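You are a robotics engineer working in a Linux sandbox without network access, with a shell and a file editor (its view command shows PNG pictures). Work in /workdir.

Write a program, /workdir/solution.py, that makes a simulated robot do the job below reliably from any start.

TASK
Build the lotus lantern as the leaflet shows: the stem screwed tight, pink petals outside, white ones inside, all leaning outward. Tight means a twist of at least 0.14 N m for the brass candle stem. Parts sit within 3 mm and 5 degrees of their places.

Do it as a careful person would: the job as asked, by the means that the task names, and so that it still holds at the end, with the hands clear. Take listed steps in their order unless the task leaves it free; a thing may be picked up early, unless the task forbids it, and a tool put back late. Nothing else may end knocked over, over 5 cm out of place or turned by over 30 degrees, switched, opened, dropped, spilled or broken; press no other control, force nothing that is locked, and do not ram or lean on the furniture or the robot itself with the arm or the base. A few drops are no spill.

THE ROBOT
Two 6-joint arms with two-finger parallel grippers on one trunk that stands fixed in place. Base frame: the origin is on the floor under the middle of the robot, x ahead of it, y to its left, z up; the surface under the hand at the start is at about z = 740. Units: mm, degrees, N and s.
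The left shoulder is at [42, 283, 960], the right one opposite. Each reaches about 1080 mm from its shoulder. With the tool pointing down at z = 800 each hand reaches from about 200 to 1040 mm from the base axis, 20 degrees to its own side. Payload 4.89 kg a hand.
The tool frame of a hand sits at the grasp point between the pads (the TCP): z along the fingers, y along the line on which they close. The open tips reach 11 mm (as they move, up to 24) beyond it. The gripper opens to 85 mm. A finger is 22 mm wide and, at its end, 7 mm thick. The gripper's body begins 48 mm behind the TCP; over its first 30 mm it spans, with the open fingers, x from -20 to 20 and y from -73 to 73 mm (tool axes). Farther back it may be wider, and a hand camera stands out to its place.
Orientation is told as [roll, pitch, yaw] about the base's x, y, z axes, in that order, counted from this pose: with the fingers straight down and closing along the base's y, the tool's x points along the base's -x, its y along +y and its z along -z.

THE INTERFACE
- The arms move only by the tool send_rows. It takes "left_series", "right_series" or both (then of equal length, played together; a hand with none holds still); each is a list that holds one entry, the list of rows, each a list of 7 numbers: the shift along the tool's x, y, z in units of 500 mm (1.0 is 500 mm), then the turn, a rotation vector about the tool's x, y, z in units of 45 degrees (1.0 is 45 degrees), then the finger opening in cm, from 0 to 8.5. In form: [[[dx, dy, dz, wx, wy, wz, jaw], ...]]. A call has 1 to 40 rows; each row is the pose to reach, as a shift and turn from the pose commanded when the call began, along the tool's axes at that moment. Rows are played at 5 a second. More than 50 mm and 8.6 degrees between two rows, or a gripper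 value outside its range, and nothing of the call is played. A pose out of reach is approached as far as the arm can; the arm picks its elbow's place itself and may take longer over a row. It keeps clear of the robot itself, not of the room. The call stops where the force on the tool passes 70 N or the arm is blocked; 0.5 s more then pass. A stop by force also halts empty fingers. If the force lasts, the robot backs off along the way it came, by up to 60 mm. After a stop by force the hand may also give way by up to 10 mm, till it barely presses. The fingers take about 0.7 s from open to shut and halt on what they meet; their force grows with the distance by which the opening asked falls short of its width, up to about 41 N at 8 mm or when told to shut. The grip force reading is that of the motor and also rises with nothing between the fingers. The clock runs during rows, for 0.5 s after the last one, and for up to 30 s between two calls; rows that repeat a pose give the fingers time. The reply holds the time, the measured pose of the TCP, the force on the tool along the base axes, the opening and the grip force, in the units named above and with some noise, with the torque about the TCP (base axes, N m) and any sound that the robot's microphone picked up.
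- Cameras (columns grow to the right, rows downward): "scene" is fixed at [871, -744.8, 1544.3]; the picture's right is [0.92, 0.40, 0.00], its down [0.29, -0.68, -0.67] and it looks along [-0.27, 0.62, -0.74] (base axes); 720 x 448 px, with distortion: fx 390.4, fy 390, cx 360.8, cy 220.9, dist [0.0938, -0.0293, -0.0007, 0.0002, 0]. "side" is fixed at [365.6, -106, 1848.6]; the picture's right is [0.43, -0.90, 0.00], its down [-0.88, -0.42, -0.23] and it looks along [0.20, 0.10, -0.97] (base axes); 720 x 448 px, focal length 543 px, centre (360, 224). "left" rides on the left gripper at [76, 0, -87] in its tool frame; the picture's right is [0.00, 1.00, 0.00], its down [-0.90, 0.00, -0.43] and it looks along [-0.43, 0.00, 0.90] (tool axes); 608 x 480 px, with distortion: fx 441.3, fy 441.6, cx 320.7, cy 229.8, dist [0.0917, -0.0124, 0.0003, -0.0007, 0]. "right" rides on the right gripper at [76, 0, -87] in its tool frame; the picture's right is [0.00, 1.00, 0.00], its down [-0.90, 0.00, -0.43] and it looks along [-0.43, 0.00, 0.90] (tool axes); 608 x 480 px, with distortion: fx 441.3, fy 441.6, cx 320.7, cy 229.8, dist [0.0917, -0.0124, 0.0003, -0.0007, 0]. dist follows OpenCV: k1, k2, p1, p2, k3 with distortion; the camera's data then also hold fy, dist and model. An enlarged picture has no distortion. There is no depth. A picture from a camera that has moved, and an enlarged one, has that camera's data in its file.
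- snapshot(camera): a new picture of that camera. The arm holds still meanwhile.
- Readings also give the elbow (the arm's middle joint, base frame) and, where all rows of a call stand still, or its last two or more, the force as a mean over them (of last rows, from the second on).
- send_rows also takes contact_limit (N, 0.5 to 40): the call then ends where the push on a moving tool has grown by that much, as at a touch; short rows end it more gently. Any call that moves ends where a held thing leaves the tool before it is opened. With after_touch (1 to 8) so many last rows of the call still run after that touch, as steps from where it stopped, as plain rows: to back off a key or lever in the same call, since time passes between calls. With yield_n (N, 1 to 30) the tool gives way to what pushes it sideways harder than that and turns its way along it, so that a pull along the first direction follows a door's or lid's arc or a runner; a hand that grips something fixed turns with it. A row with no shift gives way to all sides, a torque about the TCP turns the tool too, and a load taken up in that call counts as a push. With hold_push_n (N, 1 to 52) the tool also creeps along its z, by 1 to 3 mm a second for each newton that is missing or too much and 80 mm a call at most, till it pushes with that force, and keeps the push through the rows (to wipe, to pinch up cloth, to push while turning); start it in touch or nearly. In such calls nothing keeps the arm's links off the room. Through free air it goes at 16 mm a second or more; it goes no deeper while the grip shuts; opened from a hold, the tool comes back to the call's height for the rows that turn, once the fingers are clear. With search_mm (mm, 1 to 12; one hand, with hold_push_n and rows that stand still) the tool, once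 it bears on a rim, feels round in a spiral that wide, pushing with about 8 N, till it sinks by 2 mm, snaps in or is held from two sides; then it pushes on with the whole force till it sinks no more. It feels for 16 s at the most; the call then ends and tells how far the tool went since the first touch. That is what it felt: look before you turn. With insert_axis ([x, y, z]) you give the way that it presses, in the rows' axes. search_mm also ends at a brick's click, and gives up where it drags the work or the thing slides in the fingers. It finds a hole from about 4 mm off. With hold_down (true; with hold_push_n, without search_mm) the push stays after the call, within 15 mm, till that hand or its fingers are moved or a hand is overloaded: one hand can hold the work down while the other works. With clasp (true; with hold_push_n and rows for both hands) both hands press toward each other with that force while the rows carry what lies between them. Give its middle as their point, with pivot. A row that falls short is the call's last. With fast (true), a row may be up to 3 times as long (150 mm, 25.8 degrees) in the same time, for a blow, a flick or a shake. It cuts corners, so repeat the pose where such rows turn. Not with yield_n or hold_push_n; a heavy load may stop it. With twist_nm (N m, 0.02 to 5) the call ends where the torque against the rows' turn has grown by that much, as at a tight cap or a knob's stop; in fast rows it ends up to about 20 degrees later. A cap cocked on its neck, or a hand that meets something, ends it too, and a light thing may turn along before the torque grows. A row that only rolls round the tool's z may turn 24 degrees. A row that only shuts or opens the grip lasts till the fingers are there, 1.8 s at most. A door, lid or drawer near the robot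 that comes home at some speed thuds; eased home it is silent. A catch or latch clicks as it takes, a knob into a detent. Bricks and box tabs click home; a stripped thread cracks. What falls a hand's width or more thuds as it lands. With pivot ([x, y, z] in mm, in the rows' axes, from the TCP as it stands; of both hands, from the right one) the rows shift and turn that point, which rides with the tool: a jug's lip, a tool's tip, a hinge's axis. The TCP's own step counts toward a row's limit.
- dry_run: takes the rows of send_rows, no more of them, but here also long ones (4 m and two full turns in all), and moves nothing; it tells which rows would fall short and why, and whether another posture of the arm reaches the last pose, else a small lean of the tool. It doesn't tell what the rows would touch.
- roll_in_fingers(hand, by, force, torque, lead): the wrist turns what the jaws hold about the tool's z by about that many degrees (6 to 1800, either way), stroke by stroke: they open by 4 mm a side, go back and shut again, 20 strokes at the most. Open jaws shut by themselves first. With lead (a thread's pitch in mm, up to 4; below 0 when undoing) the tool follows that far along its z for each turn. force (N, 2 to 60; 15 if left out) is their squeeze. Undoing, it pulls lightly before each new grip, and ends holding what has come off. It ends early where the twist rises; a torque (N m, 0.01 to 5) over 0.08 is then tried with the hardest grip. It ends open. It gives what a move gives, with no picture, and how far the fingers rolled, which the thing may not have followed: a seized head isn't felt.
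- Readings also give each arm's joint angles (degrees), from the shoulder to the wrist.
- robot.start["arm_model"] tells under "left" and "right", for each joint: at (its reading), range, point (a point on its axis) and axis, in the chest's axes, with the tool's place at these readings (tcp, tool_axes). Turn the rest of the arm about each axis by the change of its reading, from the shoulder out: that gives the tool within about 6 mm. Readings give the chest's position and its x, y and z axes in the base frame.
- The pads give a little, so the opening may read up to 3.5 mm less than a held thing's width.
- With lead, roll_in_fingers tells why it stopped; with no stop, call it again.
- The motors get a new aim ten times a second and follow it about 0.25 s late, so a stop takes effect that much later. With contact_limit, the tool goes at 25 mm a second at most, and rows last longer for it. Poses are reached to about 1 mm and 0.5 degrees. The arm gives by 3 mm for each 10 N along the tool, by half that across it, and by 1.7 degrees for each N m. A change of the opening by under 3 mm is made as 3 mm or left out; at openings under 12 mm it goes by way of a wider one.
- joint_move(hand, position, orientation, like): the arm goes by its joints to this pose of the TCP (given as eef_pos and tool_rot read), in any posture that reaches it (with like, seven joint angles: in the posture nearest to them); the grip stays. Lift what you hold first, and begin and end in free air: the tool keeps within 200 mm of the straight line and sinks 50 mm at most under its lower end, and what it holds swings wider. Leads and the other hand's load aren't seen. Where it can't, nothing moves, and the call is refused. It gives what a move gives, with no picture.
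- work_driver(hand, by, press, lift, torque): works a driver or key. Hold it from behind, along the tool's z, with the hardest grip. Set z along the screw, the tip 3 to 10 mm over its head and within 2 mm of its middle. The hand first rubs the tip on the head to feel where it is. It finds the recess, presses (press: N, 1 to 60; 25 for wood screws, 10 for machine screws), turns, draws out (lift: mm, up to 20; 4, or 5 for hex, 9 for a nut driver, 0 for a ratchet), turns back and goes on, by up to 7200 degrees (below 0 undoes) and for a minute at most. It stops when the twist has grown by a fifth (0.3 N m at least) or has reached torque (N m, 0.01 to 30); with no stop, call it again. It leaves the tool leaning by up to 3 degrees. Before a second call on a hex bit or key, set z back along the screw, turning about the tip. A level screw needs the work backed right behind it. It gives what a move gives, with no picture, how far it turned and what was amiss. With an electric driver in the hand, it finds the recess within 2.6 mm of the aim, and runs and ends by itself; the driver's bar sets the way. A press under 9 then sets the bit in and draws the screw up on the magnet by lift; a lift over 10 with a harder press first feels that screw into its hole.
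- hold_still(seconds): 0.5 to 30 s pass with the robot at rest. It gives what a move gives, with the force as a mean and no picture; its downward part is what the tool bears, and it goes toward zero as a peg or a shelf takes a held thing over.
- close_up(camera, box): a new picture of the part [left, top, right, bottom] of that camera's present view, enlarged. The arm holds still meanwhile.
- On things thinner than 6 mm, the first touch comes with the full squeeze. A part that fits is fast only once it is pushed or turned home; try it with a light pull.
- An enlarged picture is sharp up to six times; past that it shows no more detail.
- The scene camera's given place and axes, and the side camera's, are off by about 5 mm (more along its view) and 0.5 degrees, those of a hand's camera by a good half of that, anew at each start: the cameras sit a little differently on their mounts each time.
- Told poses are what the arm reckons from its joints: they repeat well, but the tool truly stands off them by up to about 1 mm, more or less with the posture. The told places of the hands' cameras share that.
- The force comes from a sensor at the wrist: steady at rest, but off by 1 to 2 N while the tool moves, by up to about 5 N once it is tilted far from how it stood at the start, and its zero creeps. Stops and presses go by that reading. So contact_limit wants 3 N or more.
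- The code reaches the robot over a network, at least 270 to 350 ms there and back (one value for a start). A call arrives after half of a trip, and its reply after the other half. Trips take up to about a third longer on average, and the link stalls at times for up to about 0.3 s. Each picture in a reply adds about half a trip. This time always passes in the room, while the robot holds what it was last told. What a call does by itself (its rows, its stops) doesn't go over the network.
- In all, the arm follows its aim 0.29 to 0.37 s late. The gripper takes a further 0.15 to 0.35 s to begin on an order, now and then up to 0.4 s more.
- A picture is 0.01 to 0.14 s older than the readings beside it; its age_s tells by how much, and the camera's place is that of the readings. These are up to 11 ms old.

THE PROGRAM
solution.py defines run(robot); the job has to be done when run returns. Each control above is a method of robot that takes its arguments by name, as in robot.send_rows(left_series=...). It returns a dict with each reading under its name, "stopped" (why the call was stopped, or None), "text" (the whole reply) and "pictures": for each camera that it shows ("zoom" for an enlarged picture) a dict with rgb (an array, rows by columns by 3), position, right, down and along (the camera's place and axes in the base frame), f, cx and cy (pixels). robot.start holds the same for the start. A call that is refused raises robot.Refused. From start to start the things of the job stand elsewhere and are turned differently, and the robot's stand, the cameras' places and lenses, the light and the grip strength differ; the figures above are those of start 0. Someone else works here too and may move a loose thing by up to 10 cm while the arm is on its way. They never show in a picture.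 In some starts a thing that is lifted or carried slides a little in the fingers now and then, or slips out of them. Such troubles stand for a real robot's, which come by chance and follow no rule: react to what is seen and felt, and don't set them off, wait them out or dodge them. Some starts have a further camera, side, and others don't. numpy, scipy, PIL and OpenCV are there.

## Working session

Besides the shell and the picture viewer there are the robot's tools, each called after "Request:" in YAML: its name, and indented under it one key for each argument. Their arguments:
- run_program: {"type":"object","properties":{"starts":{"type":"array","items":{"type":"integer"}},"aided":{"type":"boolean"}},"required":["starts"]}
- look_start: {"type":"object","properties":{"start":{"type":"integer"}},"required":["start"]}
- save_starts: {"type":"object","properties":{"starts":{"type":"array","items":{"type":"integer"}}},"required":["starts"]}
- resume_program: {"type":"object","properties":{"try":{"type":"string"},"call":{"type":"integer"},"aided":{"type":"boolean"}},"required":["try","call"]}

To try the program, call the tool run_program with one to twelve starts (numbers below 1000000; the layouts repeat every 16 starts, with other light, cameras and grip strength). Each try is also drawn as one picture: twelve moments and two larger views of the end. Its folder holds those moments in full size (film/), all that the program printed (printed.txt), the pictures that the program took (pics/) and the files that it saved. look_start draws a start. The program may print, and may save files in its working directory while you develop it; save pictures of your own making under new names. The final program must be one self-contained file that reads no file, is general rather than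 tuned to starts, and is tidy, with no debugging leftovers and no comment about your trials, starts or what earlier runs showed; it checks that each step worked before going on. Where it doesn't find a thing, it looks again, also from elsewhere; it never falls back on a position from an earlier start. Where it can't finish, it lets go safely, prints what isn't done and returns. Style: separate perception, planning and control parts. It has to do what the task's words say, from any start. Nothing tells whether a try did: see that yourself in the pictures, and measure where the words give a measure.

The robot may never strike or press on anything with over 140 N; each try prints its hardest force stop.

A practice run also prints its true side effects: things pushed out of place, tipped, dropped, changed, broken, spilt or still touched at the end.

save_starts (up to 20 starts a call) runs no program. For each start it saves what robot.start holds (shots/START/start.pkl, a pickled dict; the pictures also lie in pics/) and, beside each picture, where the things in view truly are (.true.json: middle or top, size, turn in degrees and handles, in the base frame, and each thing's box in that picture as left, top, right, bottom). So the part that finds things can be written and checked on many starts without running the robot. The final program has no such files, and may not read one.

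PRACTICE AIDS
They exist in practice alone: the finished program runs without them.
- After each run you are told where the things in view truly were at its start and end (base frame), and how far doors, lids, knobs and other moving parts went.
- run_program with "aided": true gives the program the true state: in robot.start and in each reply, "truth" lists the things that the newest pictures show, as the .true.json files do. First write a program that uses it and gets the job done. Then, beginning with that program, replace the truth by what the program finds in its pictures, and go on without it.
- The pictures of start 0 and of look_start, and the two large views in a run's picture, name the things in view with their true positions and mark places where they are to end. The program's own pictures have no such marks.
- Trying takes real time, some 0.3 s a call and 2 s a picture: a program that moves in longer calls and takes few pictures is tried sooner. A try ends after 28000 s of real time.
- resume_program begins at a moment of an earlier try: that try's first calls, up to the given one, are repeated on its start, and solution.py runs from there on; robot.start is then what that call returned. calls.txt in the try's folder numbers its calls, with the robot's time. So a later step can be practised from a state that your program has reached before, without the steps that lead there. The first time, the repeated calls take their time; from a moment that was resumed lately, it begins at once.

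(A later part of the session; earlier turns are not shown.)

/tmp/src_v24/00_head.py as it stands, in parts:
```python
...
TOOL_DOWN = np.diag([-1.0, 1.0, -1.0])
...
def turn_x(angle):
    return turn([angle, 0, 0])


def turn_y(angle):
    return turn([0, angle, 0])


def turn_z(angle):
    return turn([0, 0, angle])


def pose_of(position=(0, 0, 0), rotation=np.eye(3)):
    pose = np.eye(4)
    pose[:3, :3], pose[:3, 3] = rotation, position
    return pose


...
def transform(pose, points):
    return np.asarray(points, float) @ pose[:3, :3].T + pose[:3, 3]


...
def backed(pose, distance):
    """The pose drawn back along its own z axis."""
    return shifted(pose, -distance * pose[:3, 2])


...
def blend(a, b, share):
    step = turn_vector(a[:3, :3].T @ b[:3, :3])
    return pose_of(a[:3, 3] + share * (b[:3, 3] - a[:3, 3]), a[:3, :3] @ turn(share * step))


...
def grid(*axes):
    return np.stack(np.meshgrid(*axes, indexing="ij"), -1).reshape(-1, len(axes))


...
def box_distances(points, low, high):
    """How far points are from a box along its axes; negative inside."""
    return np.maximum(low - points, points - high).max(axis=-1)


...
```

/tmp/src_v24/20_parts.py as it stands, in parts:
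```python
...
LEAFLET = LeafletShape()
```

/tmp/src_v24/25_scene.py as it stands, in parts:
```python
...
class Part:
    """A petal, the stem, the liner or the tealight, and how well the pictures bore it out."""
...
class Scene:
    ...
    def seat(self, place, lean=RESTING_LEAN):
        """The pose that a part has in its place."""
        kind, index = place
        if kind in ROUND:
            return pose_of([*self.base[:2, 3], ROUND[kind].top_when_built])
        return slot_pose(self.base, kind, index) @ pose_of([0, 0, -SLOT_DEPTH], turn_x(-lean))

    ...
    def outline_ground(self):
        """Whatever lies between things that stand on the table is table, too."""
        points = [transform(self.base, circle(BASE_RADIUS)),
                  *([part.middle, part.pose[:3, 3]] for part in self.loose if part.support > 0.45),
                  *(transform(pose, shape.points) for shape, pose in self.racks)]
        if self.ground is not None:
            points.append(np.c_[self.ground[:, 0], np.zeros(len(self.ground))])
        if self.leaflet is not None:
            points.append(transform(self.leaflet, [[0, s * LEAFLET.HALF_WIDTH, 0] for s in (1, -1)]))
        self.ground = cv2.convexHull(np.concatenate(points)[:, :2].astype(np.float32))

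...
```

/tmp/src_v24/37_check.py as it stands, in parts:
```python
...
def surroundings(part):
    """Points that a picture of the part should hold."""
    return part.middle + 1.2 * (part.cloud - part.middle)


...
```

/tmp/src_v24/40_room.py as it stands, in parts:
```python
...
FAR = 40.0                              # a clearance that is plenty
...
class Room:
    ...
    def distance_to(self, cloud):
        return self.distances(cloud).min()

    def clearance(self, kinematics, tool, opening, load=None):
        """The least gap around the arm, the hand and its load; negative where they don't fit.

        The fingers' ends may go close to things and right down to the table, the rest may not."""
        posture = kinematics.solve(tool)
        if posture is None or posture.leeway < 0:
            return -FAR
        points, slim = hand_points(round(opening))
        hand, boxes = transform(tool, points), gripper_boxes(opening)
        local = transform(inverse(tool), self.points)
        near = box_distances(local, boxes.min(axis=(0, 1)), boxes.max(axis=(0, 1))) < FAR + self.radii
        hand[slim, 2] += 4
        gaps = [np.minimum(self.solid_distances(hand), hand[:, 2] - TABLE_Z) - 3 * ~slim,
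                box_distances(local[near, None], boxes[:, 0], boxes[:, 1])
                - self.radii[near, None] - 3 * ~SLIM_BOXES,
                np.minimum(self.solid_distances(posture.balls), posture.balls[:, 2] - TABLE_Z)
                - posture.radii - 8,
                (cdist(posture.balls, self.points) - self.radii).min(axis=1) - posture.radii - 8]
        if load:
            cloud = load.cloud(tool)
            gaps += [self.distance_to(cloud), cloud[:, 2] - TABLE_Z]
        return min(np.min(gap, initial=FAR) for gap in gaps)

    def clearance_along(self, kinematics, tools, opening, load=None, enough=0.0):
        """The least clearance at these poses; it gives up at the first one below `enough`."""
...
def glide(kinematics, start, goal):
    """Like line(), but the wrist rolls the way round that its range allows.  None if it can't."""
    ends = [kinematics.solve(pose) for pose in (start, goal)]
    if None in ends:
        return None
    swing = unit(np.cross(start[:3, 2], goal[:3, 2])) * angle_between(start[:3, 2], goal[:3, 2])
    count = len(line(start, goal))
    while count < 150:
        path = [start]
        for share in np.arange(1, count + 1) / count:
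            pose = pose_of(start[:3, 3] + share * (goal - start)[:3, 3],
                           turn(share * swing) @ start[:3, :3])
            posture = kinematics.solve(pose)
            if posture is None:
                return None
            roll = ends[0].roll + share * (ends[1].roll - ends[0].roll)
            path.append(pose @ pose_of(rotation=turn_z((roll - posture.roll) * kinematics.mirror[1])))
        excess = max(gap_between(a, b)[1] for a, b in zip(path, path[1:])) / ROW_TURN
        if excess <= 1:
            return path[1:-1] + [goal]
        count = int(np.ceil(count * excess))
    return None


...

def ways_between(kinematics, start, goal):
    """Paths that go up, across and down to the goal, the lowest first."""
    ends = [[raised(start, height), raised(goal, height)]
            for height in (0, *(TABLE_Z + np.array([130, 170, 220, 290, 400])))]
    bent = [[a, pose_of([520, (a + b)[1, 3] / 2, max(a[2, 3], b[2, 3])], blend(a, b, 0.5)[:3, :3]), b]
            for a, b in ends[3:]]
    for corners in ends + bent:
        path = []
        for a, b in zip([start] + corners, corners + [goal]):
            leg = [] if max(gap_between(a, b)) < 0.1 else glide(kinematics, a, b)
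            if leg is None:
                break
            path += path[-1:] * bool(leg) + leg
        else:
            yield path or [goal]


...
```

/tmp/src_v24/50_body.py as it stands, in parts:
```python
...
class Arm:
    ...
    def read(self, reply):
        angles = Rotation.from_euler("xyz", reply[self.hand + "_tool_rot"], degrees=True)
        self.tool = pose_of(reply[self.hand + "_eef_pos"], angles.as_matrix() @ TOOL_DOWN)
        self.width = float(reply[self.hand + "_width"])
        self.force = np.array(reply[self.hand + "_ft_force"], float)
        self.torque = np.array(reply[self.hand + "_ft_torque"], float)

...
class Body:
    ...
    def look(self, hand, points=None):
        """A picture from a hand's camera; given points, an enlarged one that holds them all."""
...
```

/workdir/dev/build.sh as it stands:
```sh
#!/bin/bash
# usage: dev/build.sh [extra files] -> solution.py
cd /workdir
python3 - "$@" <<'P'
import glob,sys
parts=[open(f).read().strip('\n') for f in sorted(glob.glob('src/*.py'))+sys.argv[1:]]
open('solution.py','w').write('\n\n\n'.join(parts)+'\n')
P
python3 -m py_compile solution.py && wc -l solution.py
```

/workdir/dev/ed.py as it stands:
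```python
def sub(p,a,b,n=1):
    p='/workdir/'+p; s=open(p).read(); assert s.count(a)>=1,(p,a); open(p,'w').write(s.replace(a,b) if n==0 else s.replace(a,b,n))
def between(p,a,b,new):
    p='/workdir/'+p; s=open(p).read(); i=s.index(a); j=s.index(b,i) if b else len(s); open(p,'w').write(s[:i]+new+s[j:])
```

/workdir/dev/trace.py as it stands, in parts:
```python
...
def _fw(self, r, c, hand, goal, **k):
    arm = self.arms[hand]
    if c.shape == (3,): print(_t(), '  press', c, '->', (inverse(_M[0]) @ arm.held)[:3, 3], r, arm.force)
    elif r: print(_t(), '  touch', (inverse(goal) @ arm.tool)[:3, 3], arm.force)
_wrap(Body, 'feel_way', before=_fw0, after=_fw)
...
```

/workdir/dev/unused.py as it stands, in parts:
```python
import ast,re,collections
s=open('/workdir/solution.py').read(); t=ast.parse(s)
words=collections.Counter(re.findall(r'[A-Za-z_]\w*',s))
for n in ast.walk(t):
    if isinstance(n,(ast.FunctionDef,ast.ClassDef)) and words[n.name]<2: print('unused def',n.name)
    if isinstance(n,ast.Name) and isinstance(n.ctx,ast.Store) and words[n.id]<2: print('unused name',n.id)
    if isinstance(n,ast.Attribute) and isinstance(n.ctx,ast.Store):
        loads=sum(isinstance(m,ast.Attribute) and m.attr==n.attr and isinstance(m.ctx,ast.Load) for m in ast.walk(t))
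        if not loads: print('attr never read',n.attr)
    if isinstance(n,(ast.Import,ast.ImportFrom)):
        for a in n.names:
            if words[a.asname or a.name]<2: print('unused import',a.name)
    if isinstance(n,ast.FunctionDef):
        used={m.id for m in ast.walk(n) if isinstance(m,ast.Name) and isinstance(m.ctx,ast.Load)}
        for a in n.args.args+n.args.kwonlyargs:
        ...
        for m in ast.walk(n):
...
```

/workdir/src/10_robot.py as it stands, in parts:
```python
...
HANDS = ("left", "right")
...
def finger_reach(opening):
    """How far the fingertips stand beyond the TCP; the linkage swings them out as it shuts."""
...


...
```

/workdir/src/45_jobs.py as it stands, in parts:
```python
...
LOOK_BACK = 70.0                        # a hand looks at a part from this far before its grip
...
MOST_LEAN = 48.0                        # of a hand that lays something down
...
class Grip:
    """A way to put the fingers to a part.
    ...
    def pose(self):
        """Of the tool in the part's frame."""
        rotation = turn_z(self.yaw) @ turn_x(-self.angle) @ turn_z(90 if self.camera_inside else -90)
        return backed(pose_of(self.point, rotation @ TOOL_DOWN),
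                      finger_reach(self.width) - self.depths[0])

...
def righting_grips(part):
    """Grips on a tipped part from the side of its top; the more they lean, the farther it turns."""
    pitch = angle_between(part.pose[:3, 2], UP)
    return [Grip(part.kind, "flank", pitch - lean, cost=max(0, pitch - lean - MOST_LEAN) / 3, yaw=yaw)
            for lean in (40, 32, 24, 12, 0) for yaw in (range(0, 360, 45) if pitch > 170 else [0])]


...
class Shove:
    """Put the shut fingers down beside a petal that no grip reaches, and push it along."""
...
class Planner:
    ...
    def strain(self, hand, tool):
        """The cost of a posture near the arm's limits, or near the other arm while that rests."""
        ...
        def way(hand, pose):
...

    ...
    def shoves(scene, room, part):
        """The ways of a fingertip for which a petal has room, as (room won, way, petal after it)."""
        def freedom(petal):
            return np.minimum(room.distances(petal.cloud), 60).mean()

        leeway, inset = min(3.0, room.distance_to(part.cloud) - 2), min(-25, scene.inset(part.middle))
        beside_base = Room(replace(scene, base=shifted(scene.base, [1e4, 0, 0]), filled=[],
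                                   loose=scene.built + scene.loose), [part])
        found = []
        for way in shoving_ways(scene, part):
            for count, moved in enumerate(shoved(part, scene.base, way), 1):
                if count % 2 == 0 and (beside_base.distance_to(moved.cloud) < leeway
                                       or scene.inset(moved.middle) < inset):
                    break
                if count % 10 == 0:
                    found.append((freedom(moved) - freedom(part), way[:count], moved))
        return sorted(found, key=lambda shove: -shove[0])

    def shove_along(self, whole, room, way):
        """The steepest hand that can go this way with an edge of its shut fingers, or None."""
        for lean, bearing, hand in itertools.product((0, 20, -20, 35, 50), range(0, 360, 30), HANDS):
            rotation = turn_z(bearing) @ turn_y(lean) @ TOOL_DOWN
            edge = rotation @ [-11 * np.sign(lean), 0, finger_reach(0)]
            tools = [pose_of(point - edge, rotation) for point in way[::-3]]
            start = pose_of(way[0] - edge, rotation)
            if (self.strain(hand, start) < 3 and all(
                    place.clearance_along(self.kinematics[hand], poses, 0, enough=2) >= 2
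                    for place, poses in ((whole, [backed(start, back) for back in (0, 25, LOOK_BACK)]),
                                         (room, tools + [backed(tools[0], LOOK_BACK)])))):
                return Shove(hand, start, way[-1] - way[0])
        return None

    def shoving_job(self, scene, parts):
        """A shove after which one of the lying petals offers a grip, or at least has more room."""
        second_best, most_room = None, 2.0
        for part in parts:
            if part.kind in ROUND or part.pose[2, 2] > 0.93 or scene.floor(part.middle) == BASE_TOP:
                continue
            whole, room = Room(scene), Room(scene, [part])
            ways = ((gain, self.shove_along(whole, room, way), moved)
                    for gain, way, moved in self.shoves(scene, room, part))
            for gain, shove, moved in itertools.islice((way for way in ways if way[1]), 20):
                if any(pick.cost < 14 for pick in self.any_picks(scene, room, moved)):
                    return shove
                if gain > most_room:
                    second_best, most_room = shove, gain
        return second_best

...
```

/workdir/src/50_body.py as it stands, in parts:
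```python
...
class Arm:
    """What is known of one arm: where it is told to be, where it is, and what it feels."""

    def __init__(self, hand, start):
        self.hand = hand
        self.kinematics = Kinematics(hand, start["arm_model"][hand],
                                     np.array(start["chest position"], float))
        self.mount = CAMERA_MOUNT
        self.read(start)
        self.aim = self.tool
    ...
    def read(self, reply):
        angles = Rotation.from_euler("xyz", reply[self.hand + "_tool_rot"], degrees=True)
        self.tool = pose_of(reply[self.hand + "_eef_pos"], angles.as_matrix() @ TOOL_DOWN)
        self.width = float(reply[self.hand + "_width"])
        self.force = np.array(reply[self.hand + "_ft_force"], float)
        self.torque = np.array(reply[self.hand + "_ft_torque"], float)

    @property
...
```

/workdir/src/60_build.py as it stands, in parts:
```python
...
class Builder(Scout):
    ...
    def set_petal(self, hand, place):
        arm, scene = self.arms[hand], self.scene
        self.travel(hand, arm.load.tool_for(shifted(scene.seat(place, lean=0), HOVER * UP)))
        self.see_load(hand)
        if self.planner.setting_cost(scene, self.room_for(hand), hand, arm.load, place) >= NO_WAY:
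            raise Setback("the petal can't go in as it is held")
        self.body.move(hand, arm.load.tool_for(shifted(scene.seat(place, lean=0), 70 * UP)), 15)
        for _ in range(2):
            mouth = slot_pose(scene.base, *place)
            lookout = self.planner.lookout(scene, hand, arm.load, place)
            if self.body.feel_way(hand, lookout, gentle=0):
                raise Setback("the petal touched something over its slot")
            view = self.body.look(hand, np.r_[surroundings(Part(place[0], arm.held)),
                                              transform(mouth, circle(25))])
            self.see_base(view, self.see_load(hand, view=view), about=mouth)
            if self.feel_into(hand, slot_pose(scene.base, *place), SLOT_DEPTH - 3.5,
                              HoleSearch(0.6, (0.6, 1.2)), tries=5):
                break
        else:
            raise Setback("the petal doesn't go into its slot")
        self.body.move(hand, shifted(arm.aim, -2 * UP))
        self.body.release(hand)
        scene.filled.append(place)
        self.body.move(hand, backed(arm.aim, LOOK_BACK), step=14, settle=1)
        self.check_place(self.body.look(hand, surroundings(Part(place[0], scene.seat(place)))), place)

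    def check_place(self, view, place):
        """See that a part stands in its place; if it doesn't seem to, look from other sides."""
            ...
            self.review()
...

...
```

```bash
cd /workdir && export OMP_NUM_THREADS=1 && cat > /tmp/e.py <<'E'
exec(open('/workdir/dev/ed.py').read())
sub('src/25_scene.py','''            points.append(transform(self.leaflet, [[0, s * LEAFLET.HALF_WIDTH, 0] for s in (1, -1)]))
''','''            points.append(transform(self.leaflet, grid([0], [1, -1], [0]) * LEAFLET.HALF_WIDTH))
''')
sub('src/40_room.py','''        near = box_distances(local, boxes.min(axis=(0, 1)), boxes.max(axis=(0, 1))) < FAR + self.radii
''','''        bounds = boxes.min(axis=(0, 1)), boxes.max(axis=(0, 1))
        near = box_distances(local, *bounds) < FAR + self.radii
''')
sub('src/40_room.py','''            roll = ends[0].roll + share * (ends[1].roll - ends[0].roll)
            path.append(pose @ pose_of(rotation=turn_z((roll - posture.roll) * kinematics.mirror[1])))
''','''            lag = ends[0].roll + share * (ends[1].roll - ends[0].roll) - posture.roll
            path.append(pose @ pose_of(rotation=turn_z(lag * kinematics.mirror[1])))
''')
sub('src/40_room.py','''    bent = [[a, pose_of([520, (a + b)[1, 3] / 2, max(a[2, 3], b[2, 3])], blend(a, b, 0.5)[:3, :3]), b]
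            for a, b in ends[3:]]
    for corners in ends + bent:
''','''    bent = [[a, halfway_out(a, b), b] for a, b in ends[3:]]
    for corners in ends + bent:
''')
sub('src/40_room.py','''def ways_between(''','''def halfway_out(a, b):
    """A pose between two others that lies at an easy distance from the trunk."""
    middle = blend(a, b, 0.5)
    return pose_of([520, middle[1, 3], max(a[2, 3], b[2, 3])], middle[:3, :3])


def ways_between(''')
sub('src/45_jobs.py','''        rotation = turn_z(self.yaw) @ turn_x(-self.angle) @ turn_z(90 if self.camera_inside else -90)
''','''        facing = turn_z(90 if self.camera_inside else -90)
        rotation = turn_z(self.yaw) @ turn_x(-self.angle) @ facing
''')
sub('src/45_jobs.py','''    return [Grip(part.kind, "flank", pitch - lean, cost=max(0, pitch - lean - MOST_LEAN) / 3, yaw=yaw)
            for lean in (40, 32, 24, 12, 0) for yaw in (range(0, 360, 45) if pitch > 170 else [0])]
''','''    yaws = range(0, 360, 45) if pitch > 170 else [0]
    return [Grip(part.kind, "flank", angle, cost=max(0, angle - MOST_LEAN) / 3, yaw=yaw)
            for angle in (pitch - lean for lean in (40, 32, 24, 12, 0)) for yaw in yaws]
''')
sub('src/45_jobs.py','''        """The ways of a fingertip for which a petal has room, as (room won, way, petal after it)."""
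''','''        """The ways of a fingertip for which a petal has room, as (room won, way, moved petal)."""
''')
sub('src/45_jobs.py','''        leeway, inset = min(3.0, room.distance_to(part.cloud) - 2), min(-25, scene.inset(part.middle))
''','''        leeway = min(3.0, room.distance_to(part.cloud) - 2)
        inset = min(-25, scene.inset(part.middle))
''')
between('src/45_jobs.py','''        for lean, bearing, hand in itertools.product((0, 20, -20, 35, 50)''','''    def shoving_job(''','''        for lean, bearing in itertools.product((0, 20, -20, 35, 50), range(0, 360, 30)):
            rotation = turn_z(bearing) @ turn_y(lean) @ TOOL_DOWN
            edge = rotation @ [-11 * np.sign(lean), 0, finger_reach(0)]
            start = pose_of(way[0] - edge, rotation)
            coming = [backed(start, back) for back in (0, 25, LOOK_BACK)]
            going = [pose_of(point - edge, rotation) for point in way[::-3]]
            going.append(backed(going[0], LOOK_BACK))
            for hand in HANDS:
                if self.strain(hand, start) < 3 and all(
                        place.clearance_along(self.kinematics[hand], poses, 0, enough=2) >= 2
                        for place, poses in ((whole, coming), (room, going))):
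                    return Shove(hand, start, way[-1] - way[0])
        return None

''')
sub('src/60_build.py','''        self.check_place(self.body.look(hand, surroundings(Part(place[0], scene.seat(place)))), place)
''','''        view = self.body.look(hand, surroundings(Part(place[0], scene.seat(place))))
        self.check_place(view, place)
''')
sub('src/50_body.py','''        self.force = np.array(reply[self.hand + "_ft_force"], float)
        self.torque = np.array(reply[self.hand + "_ft_torque"], float)
''','')
sub('src/50_body.py','where it is told to be, where it is, and what it feels.','where it is told to be, where it is, and what it holds.')
sub('dev/trace.py',"r, arm.force)","r, self.reply[hand + '_ft_force'])")
sub('dev/trace.py',"[:3, 3], arm.force)","[:3, 3], self.reply[hand + '_ft_force'])")
E
python3 /tmp/e.py; dev/build.sh; awk 'length>100{print FILENAME": "FNR": "length}' src/*.py; python3 dev/unused.py; grep -n "\.force\|\.torque" dev/*.py | head; cat dev/t_mock.py | head -80; cat dev/z3.py dev/resume.py
```

```text
3075 solution.py
unused arg edges eye
unused arg edges eye
dev/x5.py:20:        b.move('right',R.aim@pose_of(rotation=turn_z(2)),settle=1); print('%.1f %.2f'%(turn_vector(R.tool[:3,:3]@TOOL_DOWN)[2],R.torque[2]),[l for l in b.reply['text'].split('\n') if 'sound' in l or 'hear' in l],end='; ')
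dev/x6.py:25:        print('try',dx,dy,'base',g.values[:3],'before',e0,'after',(inverse(slot)@L.tool@held)[:3,3],L.force)
dev/x6.py:27:    b.move('left',slot@pose_of([0,0,-18])@inverse(held),step=1.5,contact_limit=8); print((inverse(slot)@L.tool@held)[:3,3],L.force)
dev/xl.py:18:    a=b.arms[hand]; print('%s t=%.0f'%(tag,b.reply['time_s']),a.tool[:3,3],turn_vector(a.tool[:3,:3]@TOOL_DOWN),'w',a.width,b.reply[hand+'_grip_force'],'F',a.force,'T',a.torque,b.reply['stopped'] or '')
dev/z2.py:10:    f0 = arm.force
dev/z2.py:15:        print('    pressed', arm.force - f0, '%.1f' % (arm.tool[2, 3] - z0), self.body.reply['text'][:160].replace('\n', '|'))
dev/z2.py:19:            print('    moved', arm.force - f0, '%.1f' % (arm.tool[2, 3] - z0))
"""Runs the Builder with perfect perception and no physics on real or re-scattered layouts."""
exec(open('/workdir/dev/lib.py').read())
import time
class Refused(Exception): pass
class FakeRobot:
    Refused=Refused
    def __init__(s,n): s.start=pickle.load(open('/workdir/shots/%d/start.pkl'%n,'rb'))
def play(self,paths,settle=0,**o):
    if not all(self.arms[h].can_follow(p) for h,p in paths.items()): raise Setback('a pose is out of reach')
    for h,p in paths.items(): self.arms[h].aim=self.arms[h].tool=p[-1]; self.rows=getattr(self,'rows',0)+len(p)
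    return False
def grasp(self,hand,load): a=self.arms[hand]; a.load=load; a.width=load.width; a.opening=0
def release(self,hand,play=RELEASE_PLAY): a=self.arms[hand]; a.load=None; a.opening=a.width=min(a.width+play,85)
Body.play=play; Body.grasp=grasp; Body.release=release; Body.look=lambda *a,**k:None
fit_rings=lambda vs,p,*a:p
class Mock(Builder):
    def survey(self):
        for h,a in self.arms.items(): a.aim=a.tool=parkings(h)[0]; a.opening=a.width=85
        self.scene=self.truth; self.scene.loose=[Part(p.kind,p.pose,p.support) for p in self.scene.loose]; self.outdated=False
    def look_at(self,hand,part): return part
    def review(self): self.look_round(self.scene.base[:3, 3] + 30 * UP, 135, 340)
    def see_load(self,hand,**k): a=self.arms[hand]; return Part(a.load.kind,a.held)
    def see_base(self,*a,**k): pass
    def check_place(self,*a): pass
    def screw_stem(self,hand): pass
    def feel_into(self,hand,mouth,depth,*a,**k):
        arm=self.arms[hand]; self.body.move(hand,arm.load.tool_for(shifted(mouth,-(depth+2)*UP))); return True
    def shove(self,job):
        Builder.shove(self,job); R=job.tool[:3,:3]; tip=min((transform(job.tool,[x,0,finger_reach(0)]) for x in (0,-11,11)),key=lambda p:round(p[2],2))
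        part=min((p for p in self.scene.loose if p.kind in PETAL),key=lambda p:cdist(p.cloud[:,:2],[(tip+.2*job.shift)[:2]]).min())
        moved=list(shoved(part,self.scene.base,tip+np.outer(span(0,1,3/np.linalg.norm(job.shift)),job.shift)))[-1]
        self.log.append('SWING%s%s>%s/%.0f'%(part.kind[0],part.middle[:2].round(),moved.middle[:2].round(),angle_between(R[:,2],-UP))); self.scene.loose.remove(part); self.scene.loose.append(moved)
    def do(self,job):
        p=job.pick; s='%s:%s%s%d(%.0f)'%(p.part.kind[0],p.hand[0].upper(),p.grip.style[:2],p.grip.angle,p.cost)
        if job.place is None: s+='ASIDE'
        self.log.append(s); Builder.do(self,job)
review_places=lambda *a:None
def scatter(n,seed):
    rng=np.random.default_rng(seed); sc=scene_of(n)
    old=list(sc.loose); sc.loose=[p for p in old if p.kind in ROUND or not abs(wrap(pitch_of(p.pose)-PETAL[p.kind].flat))<5]
    for kind in PETAL:
        shape,rack=max(sc.racks,key=lambda r:r[1][1,3]*(1 if kind=='pink' else -1))
        while sum(p.kind==kind for p in sc.loose)<6:
            pose=shifted(PETAL[kind].resting(turn_z(rng.uniform(0,360))@turn_x(PETAL[kind].flat)),[*(rack[:2,3]+rng.uniform(-230,230,2)),0])
            p=Part(kind,pose); room=Room(sc)
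            if sc.inset(p.middle)>-5 and room.distance_to(p.cloud)>0 and transform(inverse(sc.leaflet),p.cloud)[:,0].max()<-25: sc.loose.append(p)
    sc.outline_ground(); return sc
def trial(n,seed):
    b=Mock(FakeRobot(n)); b.truth=scatter(n,seed) if seed else scene_of(n); b.log=[]; t0=time.process_time()
    global print
    old=print; print=lambda *a:b.log.append('<<'+' '.join(map(str,a))+'>>')
    try: ok=b.build()
    finally: print=old
    odd=[l for l in b.log if 'SWING' in l or '<<' in l]
    print(n,seed,'OK' if ok else 'FAILED','%.0fs'%(time.process_time()-t0),'jobs',len([l for l in b.log if '<<' not in l]),'rows',b.body.rows,' '.join(odd if ok and not VERBOSE else b.log),
          '' if ok else [(p.kind,p.middle.round()) for p in b.scene.loose],flush=True)
    d=b.scene; pickle.dump(dict(scene=dict(base=d.base,leaflet=d.leaflet,racks=[(RACKS.index(s),p) for s,p in d.racks],loose=[(p.kind,p.pose,p.support) for p in d.loose],filled=d.filled,ground=d.ground)),open('/tmp/end_%d_%d.pkl'%(n,seed),'wb'))
MOST_SETBACKS=3
VERBOSE=bool(os.environ.get('V'))
if __name__=='__main__':
    for a in sys.argv[1:]:
        n,seed=map(int,(a+':0').split(':')[:2]); trial(n,seed)
_RADII = [125, 105, 115, 85, 135, 70]
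_set = Builder.set_petal
def _drop(self, hand, place):
    if not _RADII: return _set(self, hand, place)
    r = _RADII.pop(0); arm = self.arms[hand]
    self.park(OTHER[hand])
    path = self.way_to(hand, arm.load.tool_for(shifted(self.scene.seat(place, lean=0), HOVER * UP)))
    if not path: return _set(self, hand, place)
    fine = [p for a, b in zip([arm.aim] + path, path) for p in line(a, b, 6)]
    dist = [np.linalg.norm((Part('white', p @ arm.load.pose).middle - self.scene.base[:3, 3])[:2]) for p in fine]
    k = next((i for i, d in enumerate(dist) if d < r), len(fine) - 1)
    self.body.play({hand: fine[:k + 1][::-3][::-1] if max(gap_between(a, b)[1] for a, b in zip(fine, fine[3:])) < 8.3 else fine[:k + 1]})
    print(_t(), 'INJECT', r, Part('white', arm.held).middle, 'pitch %.0f' % angle_between(arm.held[:3, 2], UP))
    arm.opening = min(85, arm.width + 25)
    self.body.move(hand, arm.aim, settle=3)
Builder.set_petal = _drop
def _truth(self, r, c):
    for t in self.body.robot.snapshot(camera='scene').get('truth', []):
        d = np.linalg.norm(np.array(t['centre'][:2]) - self.scene.base[:2, 3])
        if 'white' in t['name'] and d < 260: print('      truth', t['centre'], t['yaw'], t.get('tilt'), 'r%.0f' % d)
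    for p in self.scene.loose:
        if np.linalg.norm((p.middle - self.scene.base[:3, 3])[:2]) < 260: print('      found', p.kind, transform(p.pose, [0, 10.75, 46.5]), '%.0f %.0f %.2f' % (azimuth(p.pose[:3, 0]), angle_between(p.pose[:3, 2], UP), p.support))
_wrap(Scout, 'survey', after=_truth)
MOST_SETBACKS = 12
_step = Builder.step
def _limited(self):
    global MOST_SETBACKS
    try: r = _step(self); _limited.n = 0; return r
    except Setback as s:
        _limited.n = getattr(_limited, 'n', 0) + ('to be had' in str(s) or "isn't where" in str(s))
        if _limited.n >= 2: MOST_SETBACKS = 0
        raise
Builder.step = _limited
def run(robot):
    b = _resume(robot, 3, '/workdir/runs/022_start3/v138.pkl'); print('filled', b.scene.filled)
    print('The end', b.build())
# dev: carry on from a saved moment
def _resume(robot, n, pkl):
    st = pickle.load(open('/workdir/shots/%d/start.pkl' % n, 'rb'))
    robot.start = {**st, **robot.start, 'pictures': st['pictures']}
    b = Builder(robot); e = pickle.load(open(pkl, 'rb'))[1]; d = e['scene']
    b.scene = Scene(d['base'], d['leaflet'], [(RACKS[i], p) for i, p in d['racks']], [Part(*p) for p in d['loose']], list(d['filled']), d['ground'])
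    for h in HANDS: b.arms[h].mount = e['arms'][h][2]
    return b
```

```bash
cd /workdir && export OMP_NUM_THREADS=1 && (python3 dev/t_mock.py 0 7 12 & python3 dev/t_mock.py 13 14 15; wait) && dev/build.sh dev/trace.py && cp -r src /tmp/src_v25
```

```text
13 0 OK 20s jobs 16 rows 1656  
0 0 OK 20s jobs 16 rows 1729  
7 0 OK 25s jobs 20 rows 2029 SWINGp[520. 459.]>[531. 481.]/0 
14 0 OK 26s jobs 17 rows 1808  
12 0 OK 18s jobs 15 rows 1657  
15 0 OK 28s jobs 18 rows 1980  
3151 solution.py
```

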